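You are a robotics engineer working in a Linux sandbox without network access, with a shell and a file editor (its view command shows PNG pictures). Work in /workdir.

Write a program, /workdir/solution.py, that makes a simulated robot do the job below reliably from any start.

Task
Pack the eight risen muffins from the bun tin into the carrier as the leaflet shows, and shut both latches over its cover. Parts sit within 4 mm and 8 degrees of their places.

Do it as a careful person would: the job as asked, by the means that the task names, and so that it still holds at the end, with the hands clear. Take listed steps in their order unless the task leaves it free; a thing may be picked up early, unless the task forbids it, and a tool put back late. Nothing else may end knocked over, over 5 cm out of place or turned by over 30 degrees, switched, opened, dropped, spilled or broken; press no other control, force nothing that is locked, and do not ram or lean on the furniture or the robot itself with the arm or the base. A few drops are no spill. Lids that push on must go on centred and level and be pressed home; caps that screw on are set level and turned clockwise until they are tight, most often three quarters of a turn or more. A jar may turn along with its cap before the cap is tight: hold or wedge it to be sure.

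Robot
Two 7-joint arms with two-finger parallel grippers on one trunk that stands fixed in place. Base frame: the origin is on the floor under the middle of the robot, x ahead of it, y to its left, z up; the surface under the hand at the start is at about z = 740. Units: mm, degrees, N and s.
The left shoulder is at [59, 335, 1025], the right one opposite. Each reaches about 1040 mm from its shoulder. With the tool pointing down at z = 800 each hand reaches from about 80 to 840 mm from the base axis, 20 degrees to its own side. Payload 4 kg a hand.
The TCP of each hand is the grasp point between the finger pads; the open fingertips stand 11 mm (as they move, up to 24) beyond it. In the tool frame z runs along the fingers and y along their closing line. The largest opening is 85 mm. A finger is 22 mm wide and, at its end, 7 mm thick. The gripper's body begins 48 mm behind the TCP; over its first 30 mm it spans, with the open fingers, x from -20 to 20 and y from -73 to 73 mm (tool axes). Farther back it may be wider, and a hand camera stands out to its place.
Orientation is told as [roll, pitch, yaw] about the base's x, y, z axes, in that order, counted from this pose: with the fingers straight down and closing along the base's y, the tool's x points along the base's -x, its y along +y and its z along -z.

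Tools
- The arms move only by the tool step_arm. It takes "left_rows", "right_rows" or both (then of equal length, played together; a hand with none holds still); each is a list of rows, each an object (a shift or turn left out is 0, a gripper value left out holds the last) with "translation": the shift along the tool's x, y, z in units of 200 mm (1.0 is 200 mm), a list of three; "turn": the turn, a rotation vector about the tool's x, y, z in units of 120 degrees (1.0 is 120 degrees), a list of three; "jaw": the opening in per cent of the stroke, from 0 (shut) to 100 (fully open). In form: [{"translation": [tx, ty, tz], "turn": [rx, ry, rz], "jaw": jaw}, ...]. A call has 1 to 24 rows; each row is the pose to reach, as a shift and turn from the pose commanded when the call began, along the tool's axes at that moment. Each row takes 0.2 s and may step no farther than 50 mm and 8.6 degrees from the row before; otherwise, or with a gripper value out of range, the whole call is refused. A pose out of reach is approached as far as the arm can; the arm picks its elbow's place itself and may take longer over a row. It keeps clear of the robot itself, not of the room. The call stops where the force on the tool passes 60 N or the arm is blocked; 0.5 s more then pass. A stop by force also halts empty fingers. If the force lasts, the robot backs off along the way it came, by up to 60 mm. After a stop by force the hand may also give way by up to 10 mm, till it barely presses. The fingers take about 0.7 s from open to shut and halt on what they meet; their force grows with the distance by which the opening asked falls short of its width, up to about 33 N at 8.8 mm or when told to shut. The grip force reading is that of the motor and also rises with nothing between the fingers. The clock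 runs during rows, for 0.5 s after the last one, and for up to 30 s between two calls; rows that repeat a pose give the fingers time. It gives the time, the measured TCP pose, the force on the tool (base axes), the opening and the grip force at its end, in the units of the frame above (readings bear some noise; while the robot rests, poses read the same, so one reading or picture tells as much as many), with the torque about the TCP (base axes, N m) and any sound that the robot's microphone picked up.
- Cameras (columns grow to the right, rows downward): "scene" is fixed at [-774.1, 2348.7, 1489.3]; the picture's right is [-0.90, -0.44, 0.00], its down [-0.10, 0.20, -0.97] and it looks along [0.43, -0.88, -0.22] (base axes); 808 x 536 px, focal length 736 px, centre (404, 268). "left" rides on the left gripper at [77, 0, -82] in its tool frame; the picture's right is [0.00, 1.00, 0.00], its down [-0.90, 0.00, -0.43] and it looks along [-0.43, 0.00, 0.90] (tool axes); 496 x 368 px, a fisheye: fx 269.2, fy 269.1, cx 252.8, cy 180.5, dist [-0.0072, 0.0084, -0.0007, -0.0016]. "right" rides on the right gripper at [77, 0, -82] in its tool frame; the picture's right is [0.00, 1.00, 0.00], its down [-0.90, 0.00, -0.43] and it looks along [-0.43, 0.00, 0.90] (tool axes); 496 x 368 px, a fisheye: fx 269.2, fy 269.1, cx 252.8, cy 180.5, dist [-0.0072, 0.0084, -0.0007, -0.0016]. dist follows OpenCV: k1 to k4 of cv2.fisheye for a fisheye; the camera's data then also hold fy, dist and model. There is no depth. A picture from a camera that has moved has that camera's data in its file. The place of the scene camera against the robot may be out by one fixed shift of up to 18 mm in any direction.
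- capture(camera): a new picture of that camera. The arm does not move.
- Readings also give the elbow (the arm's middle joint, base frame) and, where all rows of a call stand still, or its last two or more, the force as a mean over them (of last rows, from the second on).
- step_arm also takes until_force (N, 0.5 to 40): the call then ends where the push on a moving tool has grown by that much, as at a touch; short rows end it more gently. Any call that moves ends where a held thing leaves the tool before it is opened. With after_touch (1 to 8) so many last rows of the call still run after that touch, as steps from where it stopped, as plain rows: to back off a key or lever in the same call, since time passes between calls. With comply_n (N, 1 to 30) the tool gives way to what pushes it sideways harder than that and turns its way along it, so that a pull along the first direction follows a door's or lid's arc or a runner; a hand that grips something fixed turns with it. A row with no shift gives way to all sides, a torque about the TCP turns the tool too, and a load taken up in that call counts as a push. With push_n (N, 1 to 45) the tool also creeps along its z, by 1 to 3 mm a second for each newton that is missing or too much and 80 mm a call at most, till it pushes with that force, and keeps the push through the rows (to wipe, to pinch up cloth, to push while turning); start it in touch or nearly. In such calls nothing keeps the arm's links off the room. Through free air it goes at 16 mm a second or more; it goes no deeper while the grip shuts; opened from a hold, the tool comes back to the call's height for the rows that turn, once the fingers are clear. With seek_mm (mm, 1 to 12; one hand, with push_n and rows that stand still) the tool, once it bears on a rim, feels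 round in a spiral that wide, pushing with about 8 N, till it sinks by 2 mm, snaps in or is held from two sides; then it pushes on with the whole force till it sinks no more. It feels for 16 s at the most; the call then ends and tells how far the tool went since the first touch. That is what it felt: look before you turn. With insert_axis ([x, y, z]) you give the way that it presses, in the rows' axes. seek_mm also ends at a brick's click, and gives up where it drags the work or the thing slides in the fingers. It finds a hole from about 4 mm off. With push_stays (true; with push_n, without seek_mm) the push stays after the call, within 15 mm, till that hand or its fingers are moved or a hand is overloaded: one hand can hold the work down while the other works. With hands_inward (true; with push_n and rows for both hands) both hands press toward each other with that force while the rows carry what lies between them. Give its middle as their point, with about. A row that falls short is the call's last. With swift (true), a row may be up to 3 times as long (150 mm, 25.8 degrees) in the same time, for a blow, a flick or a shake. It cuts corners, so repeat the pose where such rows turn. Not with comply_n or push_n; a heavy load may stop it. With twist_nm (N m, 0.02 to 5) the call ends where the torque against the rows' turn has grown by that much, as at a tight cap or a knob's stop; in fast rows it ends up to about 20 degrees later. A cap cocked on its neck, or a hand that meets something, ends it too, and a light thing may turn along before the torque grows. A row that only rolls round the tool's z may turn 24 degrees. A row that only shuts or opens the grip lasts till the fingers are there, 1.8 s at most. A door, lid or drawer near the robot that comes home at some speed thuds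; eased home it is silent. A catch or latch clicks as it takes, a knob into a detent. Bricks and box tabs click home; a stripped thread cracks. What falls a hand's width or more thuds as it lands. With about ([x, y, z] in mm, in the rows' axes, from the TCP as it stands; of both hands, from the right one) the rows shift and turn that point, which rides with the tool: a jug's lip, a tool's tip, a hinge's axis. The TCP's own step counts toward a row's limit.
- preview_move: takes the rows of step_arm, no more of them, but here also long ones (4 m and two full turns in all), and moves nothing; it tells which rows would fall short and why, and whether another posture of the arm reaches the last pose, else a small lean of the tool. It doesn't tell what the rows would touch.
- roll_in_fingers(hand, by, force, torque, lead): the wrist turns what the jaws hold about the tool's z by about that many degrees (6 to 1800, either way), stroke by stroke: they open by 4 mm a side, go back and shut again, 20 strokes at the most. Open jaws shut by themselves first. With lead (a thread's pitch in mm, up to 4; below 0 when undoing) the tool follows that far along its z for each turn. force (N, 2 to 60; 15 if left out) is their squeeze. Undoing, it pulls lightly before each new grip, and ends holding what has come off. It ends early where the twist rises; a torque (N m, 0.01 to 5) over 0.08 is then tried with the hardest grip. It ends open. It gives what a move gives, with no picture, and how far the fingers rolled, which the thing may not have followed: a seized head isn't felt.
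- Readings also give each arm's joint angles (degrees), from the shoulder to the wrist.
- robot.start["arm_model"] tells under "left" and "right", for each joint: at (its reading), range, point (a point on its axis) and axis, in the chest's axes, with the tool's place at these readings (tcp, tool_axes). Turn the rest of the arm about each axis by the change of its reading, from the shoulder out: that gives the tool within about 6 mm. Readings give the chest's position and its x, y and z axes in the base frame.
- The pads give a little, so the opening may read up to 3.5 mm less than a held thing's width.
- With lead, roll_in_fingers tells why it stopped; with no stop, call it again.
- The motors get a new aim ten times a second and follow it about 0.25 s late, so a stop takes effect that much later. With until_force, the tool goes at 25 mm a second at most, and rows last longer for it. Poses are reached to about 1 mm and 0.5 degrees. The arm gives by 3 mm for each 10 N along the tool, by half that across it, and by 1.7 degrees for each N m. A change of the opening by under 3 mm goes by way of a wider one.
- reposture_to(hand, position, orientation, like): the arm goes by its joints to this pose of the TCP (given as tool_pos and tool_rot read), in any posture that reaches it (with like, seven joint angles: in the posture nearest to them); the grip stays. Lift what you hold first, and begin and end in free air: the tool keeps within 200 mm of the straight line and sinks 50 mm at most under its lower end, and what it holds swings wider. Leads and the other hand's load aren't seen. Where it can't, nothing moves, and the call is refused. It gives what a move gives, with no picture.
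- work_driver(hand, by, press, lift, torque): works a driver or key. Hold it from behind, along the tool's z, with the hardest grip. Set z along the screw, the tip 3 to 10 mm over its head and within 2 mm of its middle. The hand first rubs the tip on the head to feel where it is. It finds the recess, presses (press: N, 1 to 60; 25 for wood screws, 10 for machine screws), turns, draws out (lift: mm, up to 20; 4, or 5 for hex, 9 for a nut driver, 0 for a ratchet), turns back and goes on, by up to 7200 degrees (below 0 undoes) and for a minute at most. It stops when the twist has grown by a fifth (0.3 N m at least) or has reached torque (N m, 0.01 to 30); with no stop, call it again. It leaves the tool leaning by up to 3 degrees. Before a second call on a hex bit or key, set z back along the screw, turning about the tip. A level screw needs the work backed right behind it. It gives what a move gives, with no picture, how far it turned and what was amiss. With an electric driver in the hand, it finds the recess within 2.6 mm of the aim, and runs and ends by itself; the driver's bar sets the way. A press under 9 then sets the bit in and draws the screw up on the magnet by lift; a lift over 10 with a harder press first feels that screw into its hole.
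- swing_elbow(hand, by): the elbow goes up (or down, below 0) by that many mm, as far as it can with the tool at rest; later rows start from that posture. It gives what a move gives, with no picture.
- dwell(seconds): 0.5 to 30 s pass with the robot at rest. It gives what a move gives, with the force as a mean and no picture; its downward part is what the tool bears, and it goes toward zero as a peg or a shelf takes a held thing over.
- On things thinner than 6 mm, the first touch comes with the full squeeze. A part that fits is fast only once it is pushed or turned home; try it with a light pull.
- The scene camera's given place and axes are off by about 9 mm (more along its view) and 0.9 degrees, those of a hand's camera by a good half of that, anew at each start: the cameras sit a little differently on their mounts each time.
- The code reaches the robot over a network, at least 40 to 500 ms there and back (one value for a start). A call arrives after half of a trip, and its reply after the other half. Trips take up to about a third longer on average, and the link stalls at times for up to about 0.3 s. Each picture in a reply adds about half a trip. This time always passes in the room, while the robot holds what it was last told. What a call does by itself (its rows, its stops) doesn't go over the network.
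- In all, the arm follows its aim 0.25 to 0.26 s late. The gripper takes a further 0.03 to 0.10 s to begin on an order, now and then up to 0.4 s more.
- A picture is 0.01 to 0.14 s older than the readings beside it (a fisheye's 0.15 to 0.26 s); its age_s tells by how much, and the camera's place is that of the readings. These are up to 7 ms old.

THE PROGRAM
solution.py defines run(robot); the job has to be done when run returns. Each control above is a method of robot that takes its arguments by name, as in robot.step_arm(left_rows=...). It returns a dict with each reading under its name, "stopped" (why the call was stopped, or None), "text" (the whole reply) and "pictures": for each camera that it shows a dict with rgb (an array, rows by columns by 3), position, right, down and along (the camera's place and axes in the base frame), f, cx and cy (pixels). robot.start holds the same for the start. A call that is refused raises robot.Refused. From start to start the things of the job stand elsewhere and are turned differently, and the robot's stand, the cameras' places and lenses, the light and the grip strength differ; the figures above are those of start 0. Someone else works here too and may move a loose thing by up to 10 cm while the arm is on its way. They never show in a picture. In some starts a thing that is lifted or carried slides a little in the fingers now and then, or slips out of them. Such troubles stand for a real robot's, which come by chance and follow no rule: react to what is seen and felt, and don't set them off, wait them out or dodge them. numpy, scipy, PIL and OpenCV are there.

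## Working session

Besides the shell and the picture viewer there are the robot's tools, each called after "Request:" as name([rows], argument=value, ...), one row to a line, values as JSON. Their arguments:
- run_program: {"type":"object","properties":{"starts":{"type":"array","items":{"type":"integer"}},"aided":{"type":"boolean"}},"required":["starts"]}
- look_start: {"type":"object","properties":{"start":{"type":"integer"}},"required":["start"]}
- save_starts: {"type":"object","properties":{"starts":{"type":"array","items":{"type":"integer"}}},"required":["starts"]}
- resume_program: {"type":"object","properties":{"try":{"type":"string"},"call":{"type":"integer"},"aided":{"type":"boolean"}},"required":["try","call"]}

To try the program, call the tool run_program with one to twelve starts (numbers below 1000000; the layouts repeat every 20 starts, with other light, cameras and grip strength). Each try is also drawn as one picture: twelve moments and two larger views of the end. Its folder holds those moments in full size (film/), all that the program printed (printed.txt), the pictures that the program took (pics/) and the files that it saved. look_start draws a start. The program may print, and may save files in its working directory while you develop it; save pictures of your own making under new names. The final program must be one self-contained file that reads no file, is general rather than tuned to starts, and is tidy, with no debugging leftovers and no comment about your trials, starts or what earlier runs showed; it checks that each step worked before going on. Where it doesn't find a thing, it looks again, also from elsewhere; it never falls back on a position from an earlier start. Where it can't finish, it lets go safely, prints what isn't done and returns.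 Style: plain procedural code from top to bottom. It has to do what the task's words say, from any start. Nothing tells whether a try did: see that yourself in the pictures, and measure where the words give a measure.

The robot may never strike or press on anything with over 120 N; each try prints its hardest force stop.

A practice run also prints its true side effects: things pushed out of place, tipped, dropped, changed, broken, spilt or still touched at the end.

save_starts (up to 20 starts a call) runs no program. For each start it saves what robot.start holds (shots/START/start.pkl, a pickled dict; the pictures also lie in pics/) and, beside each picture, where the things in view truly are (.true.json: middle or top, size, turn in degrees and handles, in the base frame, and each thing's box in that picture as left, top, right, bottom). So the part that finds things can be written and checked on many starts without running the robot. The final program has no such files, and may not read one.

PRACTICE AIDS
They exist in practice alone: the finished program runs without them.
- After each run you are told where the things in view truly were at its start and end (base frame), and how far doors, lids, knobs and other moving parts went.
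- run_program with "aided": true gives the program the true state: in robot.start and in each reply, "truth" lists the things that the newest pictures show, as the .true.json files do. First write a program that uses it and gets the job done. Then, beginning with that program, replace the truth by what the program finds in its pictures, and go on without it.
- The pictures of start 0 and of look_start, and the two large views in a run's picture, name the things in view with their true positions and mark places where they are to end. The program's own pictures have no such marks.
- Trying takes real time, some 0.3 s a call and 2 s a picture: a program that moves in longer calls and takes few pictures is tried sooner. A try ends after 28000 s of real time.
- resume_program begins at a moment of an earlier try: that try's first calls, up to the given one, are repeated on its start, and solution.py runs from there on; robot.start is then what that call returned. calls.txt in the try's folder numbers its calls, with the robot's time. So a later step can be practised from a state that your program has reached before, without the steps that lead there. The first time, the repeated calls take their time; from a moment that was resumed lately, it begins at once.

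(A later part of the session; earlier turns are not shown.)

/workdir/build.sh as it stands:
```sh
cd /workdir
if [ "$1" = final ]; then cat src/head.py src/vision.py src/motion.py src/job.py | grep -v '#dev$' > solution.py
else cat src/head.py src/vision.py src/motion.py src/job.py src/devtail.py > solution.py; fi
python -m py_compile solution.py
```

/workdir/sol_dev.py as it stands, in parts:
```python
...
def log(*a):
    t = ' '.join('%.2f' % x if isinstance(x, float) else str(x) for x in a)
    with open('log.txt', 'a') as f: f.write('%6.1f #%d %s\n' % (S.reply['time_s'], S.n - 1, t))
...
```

```bash
cd /workdir && sed -n 321,604p src/job.py; cat src/devtail.py
```

```text
    unsure = name == 'cover' or q[2] != ground(name, q)  # height and tilt show best from two sides
    for side in (-70, 70) if unsure else (0,):
        travel(in_free_air(grip + np.r_[side * rot(grip)[:2, 1], max(110, 905 - grip[2]), 0, 0, 0]), 85)
        views.append(look())
    q, support = locate(name, q, views, ground(name, q))
    if support < 0.45 or (name in COLOURS and is_sunken(views, q)):
        log('not there', name, support)  #dev
        return False
    if not move(raised(grip_pose(name, q, pitch, yaw, floor_at(q)), 35), opening):
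        return False
    views.append(look())
    q = locate(name, q, views, ground(name, q))[0]
    log('pick', name, (pitch, int(yaw)), q - thing.q, 'propped' if q[2] != thing.q[2] else '')  #dev
    if fit(name, q, views[-1:], [1, 1, 0, 0, 0, 0], (3, 2))[1] < 0.4:  # moved since the first look
        log('not there any more', name)  #dev
        return False
    check(name, q)  #dev
    grip = grip_pose(name, q, pitch, yaw + (wrap(q[3] - thing.q[3]) if name == 'cover' else 0), floor_at(q))
    if not (feel_to(raised(grip, 22), 5, 4) and feel_to(grip, 4, 4)):
        if measured()[2] > grip[2] + 3:
            return False
        move(raised(S.aim, 1.5), rest=0)
    set_gap(closed)
    S.held, S.picked = thing, measured()
    S.grasp = np.linalg.inv(frame(S.picked, rot(S.picked))) @ frame(q, turned(q))
    S.grasp[1, 3] -= (S.grasp @ [0, 0, GRIPS[name][0], 1])[1]  # the fingers have centred it
    forget([thing])
    return holding()


def held_pose(pose):
    return thing_pose(frame(pose, rot(pose)) @ S.grasp)


def pose_to_put(place, near):
    """The tool pose, turned about as the given one, that puts the held part in this place."""
    q = turned_like(place, S.held.name, held_pose(near)[3])
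    return tool_pose(frame(q, turned(q)) @ np.linalg.inv(S.grasp), near)


def measure_grasp(view):
    """See how the part lies in the fingers now, for it may have slid."""
    name, axes, q = S.held.name, rot(view['pose']), held_pose(view['pose'])
    spot = put([0, 0, GRIPS[name][0]], q)
    shifts = [4 * UP, axes[:, 0] * (0.7 if name in COLOURS else 3), axes[:, 1] * 0.4]
    pivots = [(axes[:, 1], 1.5), (UP, 3), (axes[:, 0], 0.5)] if name in DECKS else []
    slack = [np.r_[shift, 0, 0, 0] for shift in shifts] + pivoting(q, spot, pivots)
    found, support = fit(name, q, [view], np.array(slack).T, (16, 9, 5, 3, 2))
    log('grasp', (found - q)[:3] @ axes, (found - q)[3:], support)  #dev
    if support > 0.35 and (name in DECKS or np.linalg.norm((found - q)[:3]) > 2.5):
        S.grasp = np.linalg.inv(frame(view['pose'], axes)) @ frame(found, turned(found))
    S.held.q = held_pose(view['pose'])
    check(name, S.held.q)  #dev


def beside_load(view):
    """The view without what the held part hides; the cover is clear but for its handle."""
    return without(view, put(OUTLINES['cover'][1], S.held.q) if S.held.name == 'cover' else body(S.held))


def seek_carrier():
    """With a part in the hand, look for the carrier from higher up and from both sides."""
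    middle, views = raised(S.aim, max(1000 - S.aim[2], 0)), []
    aside = np.r_[rot(middle)[:, 1] * (230 if S.held.name in DECKS else 90), 0, 0, 0]
    for side in (-1, 1):
        if not travel(in_free_air(middle + side * aside)):
            return False
        view = look()
        S.held.q = held_pose(view['pose'])
        views.append(beside_load(view))
    return find_carrier(views)


def line_up(part, near):
    """Measure the held part and the carrier in one picture; gives the tool pose that seats it, if all is in place."""
    view = look()
    measure_grasp(view)
    if track_carrier([beside_load(view)], 4.0 if part[0] in COLOURS else 1.0, least=0.2):
        return pose_to_put(seat(part), near)
    return None


def set_in(part, goal):
    """Carry the held part to its place and lower it in; true once it is down and let go."""
    high, low, rim, lowest = HOVERS[part[0]]
    for attempt, nudge in enumerate(((0, 0), (0, 0), (2, 0), (-2, 0), (0, 2), (0, -2))):
        if not travel(raised(pose_to_put(seat(part), goal), high)):
            return False
        seated = line_up(part, goal)
        if seated is not None:
            feel_to(raised(seated, high - 6), 3, 3) and feel_to(raised(seated, low), 5, 3)
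            follow([S.aim] * 2)
            seated = line_up(part, goal) if holding() else None
        if seated is None:
            if not (holding() and seek_carrier()):
                return False
            continue
        aim = seated + S.error + np.r_[rot(seated)[:2, :2] @ nudge, 0, 0, 0, 0]
        heights = np.r_[low - 3:rim + 3:-3, rim + 3:rim - 2:-1, rim - 2:3:-3, 3:lowest - 1:-1]
        touched = not follow([raised(aim, height) for height in heights], until_force=2.5)
        if not holding():
            return False
        log('touch', part[0], measured() - seated, touched)  #dev
        short = 2.8 + 0.8 * attempt if part[0] in COLOURS else 4  # a muffin held askew touches down early
        if not touched or measured()[2] < seated[2] + short:
            let_go(touched)
            return True
        move(raised(S.aim, seated[2] + high - S.aim[2]), step=8, rest=0)
    return False


def let_go(pushing):
    """Ease off any push, open the fingers and draw them straight up."""
    if pushing:
        move(raised(S.aim, 0.7), rest=0)
    S.held.q, S.held.packed = held_pose(measured()), False
    S.things.append(S.held)
    set_gap(GRIPS[S.held.name][3])
    S.held = None
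    move(within_reach(raised(S.aim, 45)), step=15, rest=0)


def put_down(pose):
    """Set a part that is still held down at this tool pose, and empty the hand."""
    if holding() and travel(raised(pose, 25)):
        feel_to(raised(pose, 10), 4, 3) and feel_to(raised(pose, -15), 1.5, 3)
    let_go(holding())


def on_muffins(thing):
    """Whether a deck or the cover has fallen onto the muffins in the carrier."""
    return thing.name in TOPS and apart(thing.q, base_pose()) < (260 if thing.q[2] > TABLE else 165)


def transfer(part):
    """Bring one part to its place, or first back to the table if it lies on muffins; true once it is set in."""
    name = part[0]
    loose = known(name, False)
    if not loose:
        return False
    thing = min(loose, key=lambda thing: apart(thing.q, seat(part)))
    home, fallen = S.homes.setdefault(name, thing.q), on_muffins(thing)
    place = home if fallen else seat(part)
    pitch, pick_yaw, end_yaw = plan(thing, place)
    goal = np.r_[place[:3], 0, pitch, end_yaw]
    if pick(thing, pitch, pick_yaw) and not fallen and set_in(part, goal):
        thing.packed = name in COLOURS
        return True
    print(f'{name}:', 'not gripped' if not S.held else 'to be set back' if holding() else 'lost from the fingers')
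    if S.held:
        put_down(pose_to_put(home, goal) if fallen else S.picked)
    return False


def pack(step, missing):
    """Do what is missing of one step of the leaflet and check it; after a mishap, look at everything anew and go on."""
    name = STEPS[step][0][0]
    for attempt in range(10):
        went_well = all(transfer(part) for part in missing)
        missing = inspect(STEPS[step])
        if not missing:
            return
        print('Not seated yet:', ', '.join(part[0] for part in missing))
        if not went_well:
            survey(attempt)
            if name in TOPS and any(not on_muffins(thing) for thing in known(name, False)):
                pack(step - 1, [])  # a fall may have shifted the muffins
    raise RuntimeError('could not seat: ' + ', '.join(part[0] for part in missing))


# ---------------------------------------------------------------- latches

def latch_pose(side, stance, opening, off=0.0):
    """The tool pose at which the side of the shut fingers bears on a latch that stands open by this angle.

    The stance is the tool's roll, its lean away from the cover, its yaw, and how far the fingers
    reach below the tip of the open latch. With off, the fingers stay that far from it."""
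    roll, lean, yaw, overlap = stance
    outward, a = side * turned(base_pose())[:, 0], np.radians(opening)
    facing = np.sign(np.cos(np.radians(yaw - bearing(outward))))
    lean, overlap = max(lean, np.interp(opening, [15, 60], [8, 0])), np.interp(opening, [20, 65], [11, overlap])
    pose = np.r_[0, 0, 0, roll, facing * lean, yaw]
    radius = off + 100.3 + 33 * np.sin(a) + 1.5 * np.cos(a) - overlap * np.tan(np.clip(a, 0, np.radians(lean)))
    edge = base_pose()[:3] + radius * outward + (7 + 33 * np.cos(a) - overlap) * UP
    return np.r_[edge - rot(pose) @ [11 * facing, 0, 24], pose[3:]]


def plan_latch(side):
    """Choose the stance for pushing a latch shut."""
    heading, best = bearing(side * turned(base_pose())[:, 0]), (np.inf, None)
    others = [thing for thing in S.things if thing.name != 'base']
    for roll, lean, yaw, overlap in itertools.product(
            range(-50, 51, 10), range(0, 26, 5), np.arange(heading % 180 - 540, 90, 180), (11, 7, 3.5)):
        stance = (roll, lean, yaw, overlap)
        cost = (abs(roll) + lean) / 20 + (11 - overlap) / 8 + 3 * (abs(wrap(yaw - heading)) < 90)
        if cost > best[0] or overlap + 22 * np.sin(np.radians(lean)) + 7 * np.sin(np.radians(abs(roll))) > 18:
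            continue
        poses = [latch_pose(side, stance, *state) for state in ((65, 5), (30, 0), (0, 0))]
        if all(reachable(pose, 165) for pose in poses + [raised(poses[0], 40)]):
            cost += crowding(poses, 0, others).max() * 2
            best = min(best, (cost, stance), key=lambda choice: choice[0])
    S.cost = best[0]  #dev
    if best[1] is None:
        raise RuntimeError('a latch is out of reach')
    return best[1]


def seen_open(view, side):
    """An open latch shows white where a shut one leaves the table or the tin in sight."""
    points = np.array([(side * u, v, 7 + (u - 100) * 0.47) for u in range(116, 128, 2) for v in range(-15, 16, 3)])
    white = share([view], 'white', put(points, base_pose()))
    log('latch white', side, white)  #dev
    return white is None or white > 0.7


def push_latch(side, attempt):
    """Swing one latch up against the cover with the shut fingers; true if it clicked."""
    overview()
    stance = plan_latch(side)
    log('latch', side, np.round(stance))  #dev
    away = np.r_[side * turned(base_pose())[:, 0], 0, 0, 0]
    start = latch_pose(side, stance, 65, (5, 8, 3.5, 11)[attempt])
    above = raised(start + 30 * np.tan(np.radians(stance[1])) * away, 30)
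    travel(raised(above, 110), 0)
    if attempt == 0 and not seen_open(look(), side):  # the carrier has been moved
        return False
    clicked = False
    if move(above, until_force=6) and feel_to((2 * above + start) / 3, 3, 4):
        feel_to(start, 3, 4)
    log('latch start', measured() - start, S.reply['right_ft_force'])  #dev
    if measured()[2] < start[2] + stance[3] - 2:
        for openings in [range(65, 13, -3), [12, 10], [8], [6], [4], [2], [0], [-2]]:
            free = follow([latch_pose(side, stance, opening) + S.error for opening in openings], until_force=6)
            clicked = 'click' in S.reply['text']
            if clicked or not free:
                break
        log('latch end', openings[-1], clicked, S.reply['right_ft_force'])  #dev
        move(S.aim + 5 * away, step=5, rest=0)
    move(within_reach(raised(S.aim, 110)), step=25, rest=0)
    return clicked


def look_at_latch(side):
    """A picture from straight above a latch, with the camera on the outer side of the hand."""
    place = put([side * 125, 0, 280], base_pose())
    easy = bearing(place - SHOULDER) - 150
    return look_from(place, 12, easy + np.clip(wrap(bearing(base_pose()[:3] - place) - easy), -130, 130))


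def shut_latches():
    """Push each latch until it has clicked and is no longer seen open."""
    sides = {1, -1}
    for attempt in range(4):
        sides = {side for side in sides if not push_latch(side, attempt)}
        sides |= {side for side in {1, -1} - sides if seen_open(look_at_latch(side), side)}
        if not sides:
            return
    raise RuntimeError('a latch does not shut')


# ---------------------------------------------------------------- the job

def run(robot):
    S.robot, S.reply = robot, robot.start
    S.mount, S.error = np.zeros(6), np.zeros(6)  # of the camera on the hand, and of the arm against its aim
    S.gain, S.wall, S.things, S.homes, S.held, S.aim = None, -np.inf, [], {}, None, None
    to_do = ['flat deck', 'lower muffins', 'legged deck', 'upper muffins', 'cover', 'latches']
    try:
        get_ready()
        calibrate()
        for step, parts in enumerate(STEPS):
            pack(step, parts)
            to_do.pop(0)
        shut_latches()
        print('Done: the muffins are packed and both latches are shut.')
    except (RuntimeError, ValueError, cv2.error, robot.Refused) as trouble:
        print(f'Stopped ({trouble}). Not done: {", ".join(to_do)}.')
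    try:
        if S.held:
            put_down(S.picked)
        if S.aim is not None:
            move(within_reach(raised(S.aim, max(1050 - S.aim[2], 0))), 85)
    except (RuntimeError, ValueError, cv2.error, robot.Refused) as trouble:
        print(f'The hand could not be drawn clear ({trouble}).')


import pickle, traceback
np.set_printoptions(suppress=True, linewidth=250, precision=1)
S.scores = []
S.n = 0
S.truth = None
LOUD = ('stop', 'straighten', 'not there', 'refind', 'inspect rejects', 'error')
def log(*a):
    t = ' '.join('%.2f' % x if isinstance(x, float) else str(x) for x in a)
    with open('log.txt', 'a') as f: f.write('%6.1f #%d %s\n' % (S.reply['time_s'], S.n - 1, t))
NM = {'base': 'carrier base', 'cover': 'carrier cover'}
def check(name, q):
    T = [t for t in S.truth or [] if t['name'] == NM.get(name, name if 'deck' in name else f'small {name} muffin')]
    if T:
        t = min(T, key=lambda t: apart(q, t['centre']))
        c = put([0, 0, t['size'][2] / 2], q)
        log('   truth', name, (c - t['centre']) @ rot(S.aim), wrap(q[3] - t['yaw'], PERIOD[name]) if name in PERIOD else '', 'tilt', t.get('tilt'), np.hypot(*q[4:]))
LIMIT = 2000
def look():
    if S.reply['time_s'] > LIMIT: raise RuntimeError('dev time limit')
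    r = S.robot.capture(camera='right'); pic = r['pictures']['right']; S.truth = r.get('truth')
    with open('shots.pks', 'ab') as f:
        pickle.dump(dict(pic=pic, pose=measured(), gap=S.reply['right_finger_gap'], truth=S.truth, mount=S.mount, gain=S.gain, things=S.things, held=S.held,
                         grasp=getattr(S, 'grasp', None), joints=S.reply['right_joint angles'], time=S.reply['time_s']), f)
    S.n += 1
    return make_view(pic, measured(), S.reply['right_finger_gap'])
_run = run
def run(robot):
    try: _run(robot)
    except Exception:
        log('error', traceback.format_exc()); print(traceback.format_exc()[-600:])
```

Request:
save_starts(starts=[1020,1021,1022,1023,1024,1025,1026,1027,1028,1029,1030,1031,1032,1033,1034,1035,1036,1037,1038,1039])

```text
shots/1020: start.pkl, pics/000_scene.true.json, pics/000_right.true.json, pics/000_left.true.json
shots/1021: start.pkl, pics/000_scene.true.json, pics/000_right.true.json, pics/000_left.true.json
shots/1022: start.pkl, pics/000_scene.true.json, pics/000_right.true.json, pics/000_left.true.json
shots/1023: start.pkl, pics/000_scene.true.json, pics/000_right.true.json, pics/000_left.true.json
shots/1024: start.pkl, pics/000_scene.true.json, pics/000_right.true.json, pics/000_left.true.json
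shots/1025: start.pkl, pics/000_scene.true.json, pics/000_right.true.json, pics/000_left.true.json
shots/1026: start.pkl, pics/000_scene.true.json, pics/000_right.true.json, pics/000_left.true.json
shots/1027: start.pkl, pics/000_scene.true.json, pics/000_right.true.json, pics/000_left.true.json
shots/1028: start.pkl, pics/000_scene.true.json, pics/000_right.true.json, pics/000_left.true.json
shots/1029: start.pkl, pics/000_scene.true.json, pics/000_right.true.json, pics/000_left.true.json
shots/1030: start.pkl, pics/000_scene.true.json, pics/000_right.true.json, pics/000_left.true.json
shots/1031: start.pkl, pics/000_scene.true.json, pics/000_right.true.json, pics/000_left.true.json
shots/1032: start.pkl, pics/000_scene.true.json, pics/000_right.true.json, pics/000_left.true.json
shots/1033: start.pkl, pics/000_scene.true.json, pics/000_right.true.json, pics/000_left.true.json
shots/1034: start.pkl, pics/000_scene.true.json, pics/000_right.true.json, pics/000_left.true.json
shots/1035: start.pkl, pics/000_scene.true.json, pics/000_right.true.json, pics/000_left.true.json
shots/1036: start.pkl, pics/000_scene.true.json, pics/000_right.true.json, pics/000_left.true.json
shots/1037: start.pkl, pics/000_scene.true.json, pics/000_right.true.json, pics/000_left.true.json
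shots/1038: start.pkl, pics/000_scene.true.json, pics/000_right.true.json, pics/000_left.true.json
shots/1039: start.pkl, pics/000_scene.true.json, pics/000_right.true.json, pics/000_left.true.json
```

Request:
save_starts(starts=[1040,1041,1042,1043,1044,1045,1046,1047,1048,1049,1050,1051,1052,1053,1054,1055,1056,1057,1058,1059])

```text
shots/1040: start.pkl, pics/000_scene.true.json, pics/000_right.true.json, pics/000_left.true.json
shots/1041: start.pkl, pics/000_scene.true.json, pics/000_right.true.json, pics/000_left.true.json
shots/1042: start.pkl, pics/000_scene.true.json, pics/000_right.true.json, pics/000_left.true.json
shots/1043: start.pkl, pics/000_scene.true.json, pics/000_right.true.json, pics/000_left.true.json
shots/1044: start.pkl, pics/000_scene.true.json, pics/000_right.true.json, pics/000_left.true.json
shots/1045: start.pkl, pics/000_scene.true.json, pics/000_right.true.json, pics/000_left.true.json
shots/1046: start.pkl, pics/000_scene.true.json, pics/000_right.true.json, pics/000_left.true.json
shots/1047: start.pkl, pics/000_scene.true.json, pics/000_right.true.json, pics/000_left.true.json
shots/1048: start.pkl, pics/000_scene.true.json, pics/000_right.true.json, pics/000_left.true.json
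shots/1049: start.pkl, pics/000_scene.true.json, pics/000_right.true.json, pics/000_left.true.json
shots/1050: start.pkl, pics/000_scene.true.json, pics/000_right.true.json, pics/000_left.true.json
shots/1051: start.pkl, pics/000_scene.true.json, pics/000_right.true.json, pics/000_left.true.json
shots/1052: start.pkl, pics/000_scene.true.json, pics/000_right.true.json, pics/000_left.true.json
shots/1053: start.pkl, pics/000_scene.true.json, pics/000_right.true.json, pics/000_left.true.json
shots/1054: start.pkl, pics/000_scene.true.json, pics/000_right.true.json, pics/000_left.true.json
shots/1055: start.pkl, pics/000_scene.true.json, pics/000_right.true.json, pics/000_left.true.json
shots/1056: start.pkl, pics/000_scene.true.json, pics/000_right.true.json, pics/000_left.true.json
shots/1057: start.pkl, pics/000_scene.true.json, pics/000_right.true.json, pics/000_left.true.json
shots/1058: start.pkl, pics/000_scene.true.json, pics/000_right.true.json, pics/000_left.true.json
shots/1059: start.pkl, pics/000_scene.true.json, pics/000_right.true.json, pics/000_left.true.json
```

Request:
save_starts(starts=[1060,1061,1062,1063,1064,1065,1066,1067,1068,1069,1070,1071,1072,1073,1074,1075,1076,1077,1078,1079])

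```text
shots/1060: start.pkl, pics/000_scene.true.json, pics/000_right.true.json, pics/000_left.true.json
shots/1061: start.pkl, pics/000_scene.true.json, pics/000_right.true.json, pics/000_left.true.json
shots/1062: start.pkl, pics/000_scene.true.json, pics/000_right.true.json, pics/000_left.true.json
shots/1063: start.pkl, pics/000_scene.true.json, pics/000_right.true.json, pics/000_left.true.json
shots/1064: start.pkl, pics/000_scene.true.json, pics/000_right.true.json, pics/000_left.true.json
shots/1065: start.pkl, pics/000_scene.true.json, pics/000_right.true.json, pics/000_left.true.json
shots/1066: start.pkl, pics/000_scene.true.json, pics/000_right.true.json, pics/000_left.true.json
shots/1067: start.pkl, pics/000_scene.true.json, pics/000_right.true.json, pics/000_left.true.json
shots/1068: start.pkl, pics/000_scene.true.json, pics/000_right.true.json, pics/000_left.true.json
shots/1069: start.pkl, pics/000_scene.true.json, pics/000_right.true.json, pics/000_left.true.json
shots/1070: start.pkl, pics/000_scene.true.json, pics/000_right.true.json, pics/000_left.true.json
shots/1071: start.pkl, pics/000_scene.true.json, pics/000_right.true.json, pics/000_left.true.json
shots/1072: start.pkl, pics/000_scene.true.json, pics/000_right.true.json, pics/000_left.true.json
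shots/1073: start.pkl, pics/000_scene.true.json, pics/000_right.true.json, pics/000_left.true.json
shots/1074: start.pkl, pics/000_scene.true.json, pics/000_right.true.json, pics/000_left.true.json
shots/1075: start.pkl, pics/000_scene.true.json, pics/000_right.true.json, pics/000_left.true.json
shots/1076: start.pkl, pics/000_scene.true.json, pics/000_right.true.json, pics/000_left.true.json
shots/1077: start.pkl, pics/000_scene.true.json, pics/000_right.true.json, pics/000_left.true.json
shots/1078: start.pkl, pics/000_scene.true.json, pics/000_right.true.json, pics/000_left.true.json
shots/1079: start.pkl, pics/000_scene.true.json, pics/000_right.true.json, pics/000_left.true.json
```

Request:
save_starts(starts=[1080,1081,1082,1083,1084,1085,1086,1087,1088,1089,1090,1091,1092,1093,1094,1095,1096,1097,1098,276])

```text
shots/1080: start.pkl, pics/000_scene.true.json, pics/000_right.true.json, pics/000_left.true.json
shots/1081: start.pkl, pics/000_scene.true.json, pics/000_right.true.json, pics/000_left.true.json
shots/1082: start.pkl, pics/000_scene.true.json, pics/000_right.true.json, pics/000_left.true.json
shots/1083: start.pkl, pics/000_scene.true.json, pics/000_right.true.json, pics/000_left.true.json
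shots/1084: start.pkl, pics/000_scene.true.json, pics/000_right.true.json, pics/000_left.true.json
shots/1085: start.pkl, pics/000_scene.true.json, pics/000_right.true.json, pics/000_left.true.json
shots/1086: start.pkl, pics/000_scene.true.json, pics/000_right.true.json, pics/000_left.true.json
shots/1087: start.pkl, pics/000_scene.true.json, pics/000_right.true.json, pics/000_left.true.json
shots/1088: start.pkl, pics/000_scene.true.json, pics/000_right.true.json, pics/000_left.true.json
shots/1089: start.pkl, pics/000_scene.true.json, pics/000_right.true.json, pics/000_left.true.json
shots/1090: start.pkl, pics/000_scene.true.json, pics/000_right.true.json, pics/000_left.true.json
shots/1091: start.pkl, pics/000_scene.true.json, pics/000_right.true.json, pics/000_left.true.json
shots/1092: start.pkl, pics/000_scene.true.json, pics/000_right.true.json, pics/000_left.true.json
shots/1093: start.pkl, pics/000_scene.true.json, pics/000_right.true.json, pics/000_left.true.json
shots/1094: start.pkl, pics/000_scene.true.json, pics/000_right.true.json, pics/000_left.true.json
shots/1095: start.pkl, pics/000_scene.true.json, pics/000_right.true.json, pics/000_left.true.json
shots/1096: start.pkl, pics/000_scene.true.json, pics/000_right.true.json, pics/000_left.true.json
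shots/1097: start.pkl, pics/000_scene.true.json, pics/000_right.true.json, pics/000_left.true.json
shots/1098: start.pkl, pics/000_scene.true.json, pics/000_right.true.json, pics/000_left.true.json
shots/276: start.pkl, pics/000_scene.true.json, pics/000_right.true.json, pics/000_left.true.json
```

```bash
cd /workdir && cat > t40.py <<'EOF'
import glob, os, pickle, numpy as np, cv2
rows = []
for d in glob.glob('shots/*'):
    n = int(os.path.basename(d))
    im = cv2.imread(d + '/pics/000_right.png')[:, :, ::-1].astype(np.float32)
    px = im[20:200:3, 100:400:3].reshape(-1, 3) + 1
    warm = np.log(px[:, 0] / px[:, 2])
    wood = np.abs(warm - np.percentile(warm, 75)) < 0.2
    m = np.median(px[wood], 0)
    g = im.mean(2)
    lap = g - cv2.GaussianBlur(g, (0, 0), 1.0)
    noise = np.median(np.abs(lap[20:200, 100:400]))
    sm = cv2.GaussianBlur(g, (0, 0), 0.6); sm2 = cv2.GaussianBlur(g, (0, 0), 2.5)
    gr = lambda a: np.hypot(cv2.Sobel(a, -1, 1, 0), cv2.Sobel(a, -1, 0, 1))
    sharp = np.percentile(gr(sm), 99.5) / np.percentile(gr(sm2), 99.5)
    rows.append((n, m[0] / m[1], m[2] / m[1], m[1], noise / m[1] * 100, sharp, (im.max(2) > 250).mean() * 100))
R = np.array(rows)
np.set_printoptions(suppress=True, precision=2, linewidth=200)
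for k, name in enumerate(['r/g', 'b/g', 'g', 'noise%', 'sharp', 'clip%'], 1):
    o = R[np.argsort(R[:, k])]
    print(name, 'median %.2f' % np.median(R[:, k]), 'low', [(int(r[0]), round(r[k], 2)) for r in o[:5]], 'high', [(int(r[0]), round(r[k], 2)) for r in o[-5:]])
print(R[R[:, 0] == 276])
EOF
python t40.py | sed 's/np.float64//g'
```

```text
r/g median 1.22 low [(276, (0.99)), (1062, (1.05)), (1025, (1.09)), (1000, (1.1)), (1083, (1.11))] high [(0, (1.3)), (1045, (1.31)), (1077, (1.31)), (11, (1.32)), (1021, (1.34))]
b/g median 0.66 low [(1074, (0.6)), (1024, (0.61)), (3, (0.61)), (1010, (0.61)), (1070, (0.61))] high [(1043, (0.73)), (14, (0.73)), (1067, (0.73)), (1000, (0.74)), (276, (0.76))]
g median 94.00 low [(3, (61.0)), (1096, (69.0)), (1060, (70.0)), (1001, (74.0)), (1059, (77.0))] high [(1050, (117.0)), (1047, (135.0)), (1054, (136.0)), (1092, (138.0)), (1008, (145.0))]
noise% median 0.69 low [(5, (0.47)), (1085, (0.53)), (1008, (0.53)), (1065, (0.55)), (1054, (0.55))] high [(1022, (0.91)), (1017, (0.92)), (1096, (0.92)), (1003, (0.93)), (3, (1.14))]
sharp median 2.31 low [(1006, (1.84)), (1061, (1.88)), (4, (1.89)), (1069, (1.93)), (1059, (1.94))] high [(1027, (2.71)), (1017, (2.74)), (1003, (2.78)), (7, (2.78)), (1087, (2.78))]
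clip% median 0.00 low [(1096, (0.0)), (3, (0.0)), (1039, (0.0)), (1009, (0.0)), (1095, (0.0))] high [(1086, (0.0)), (1098, (0.0)), (1068, (0.0)), (1047, (0.0)), (1008, (0.72))]
[[276.     0.99   0.76  84.     0.72   2.25   0.  ]]
```

```bash
cd /workdir && sh build.sh && cat ev.py && ls runs | tail -3
```

```text
import sys,glob,re
for f in sorted(glob.glob(f'/workdir/runs/{sys.argv[1]}_start*/log.txt'),key=lambda f:int(re.search(r'start(\d+)',f)[1])):
    L=open(f).read().splitlines(); print('==',f.split('/')[-2],L[-1][:12]); seen=set()
    for l in L:
        l=re.sub(r' +',' ',l); show=bool(re.search(r'stop|not there|refind|error|False|inject|Trace',l))
        m=re.search(r'grasp \[(.*?)\] \[(.*)\] (\S+)$',l)
        if m: show=max(abs(float(x)) for x in m[1].split())>2.3 or float(m[3])<0.45
        m=re.search(r'(track|\d base) .*\[(.*?)\] (\S+)$',l)
        if m: show=max(abs(float(x)) for x in m[2].split())>3.5 or float(m[3])<0.5 and m[1]=='track'
        m=re.search(r'touch .*? \[(.*?)\]',l)
        if m: d=[float(x) for x in m[1].split()]; show=abs(d[2])>2.2
        m=re.search(r'latch start \[(.*?)\]',l)
        if m: show=float(m[1].split()[2])>1.5
        m=re.search(r'latch white \S+ (\S+)',l)
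        if m: show=m[1]=='None' or 0.3<float(m[1])<0.8
        if ' things ' in l: n=l.split()[1]; show=n not in('#5','#9'); l=l[:20]
        if show: print('  ',l[:150])
042_start273
042_start274
042_start276
```

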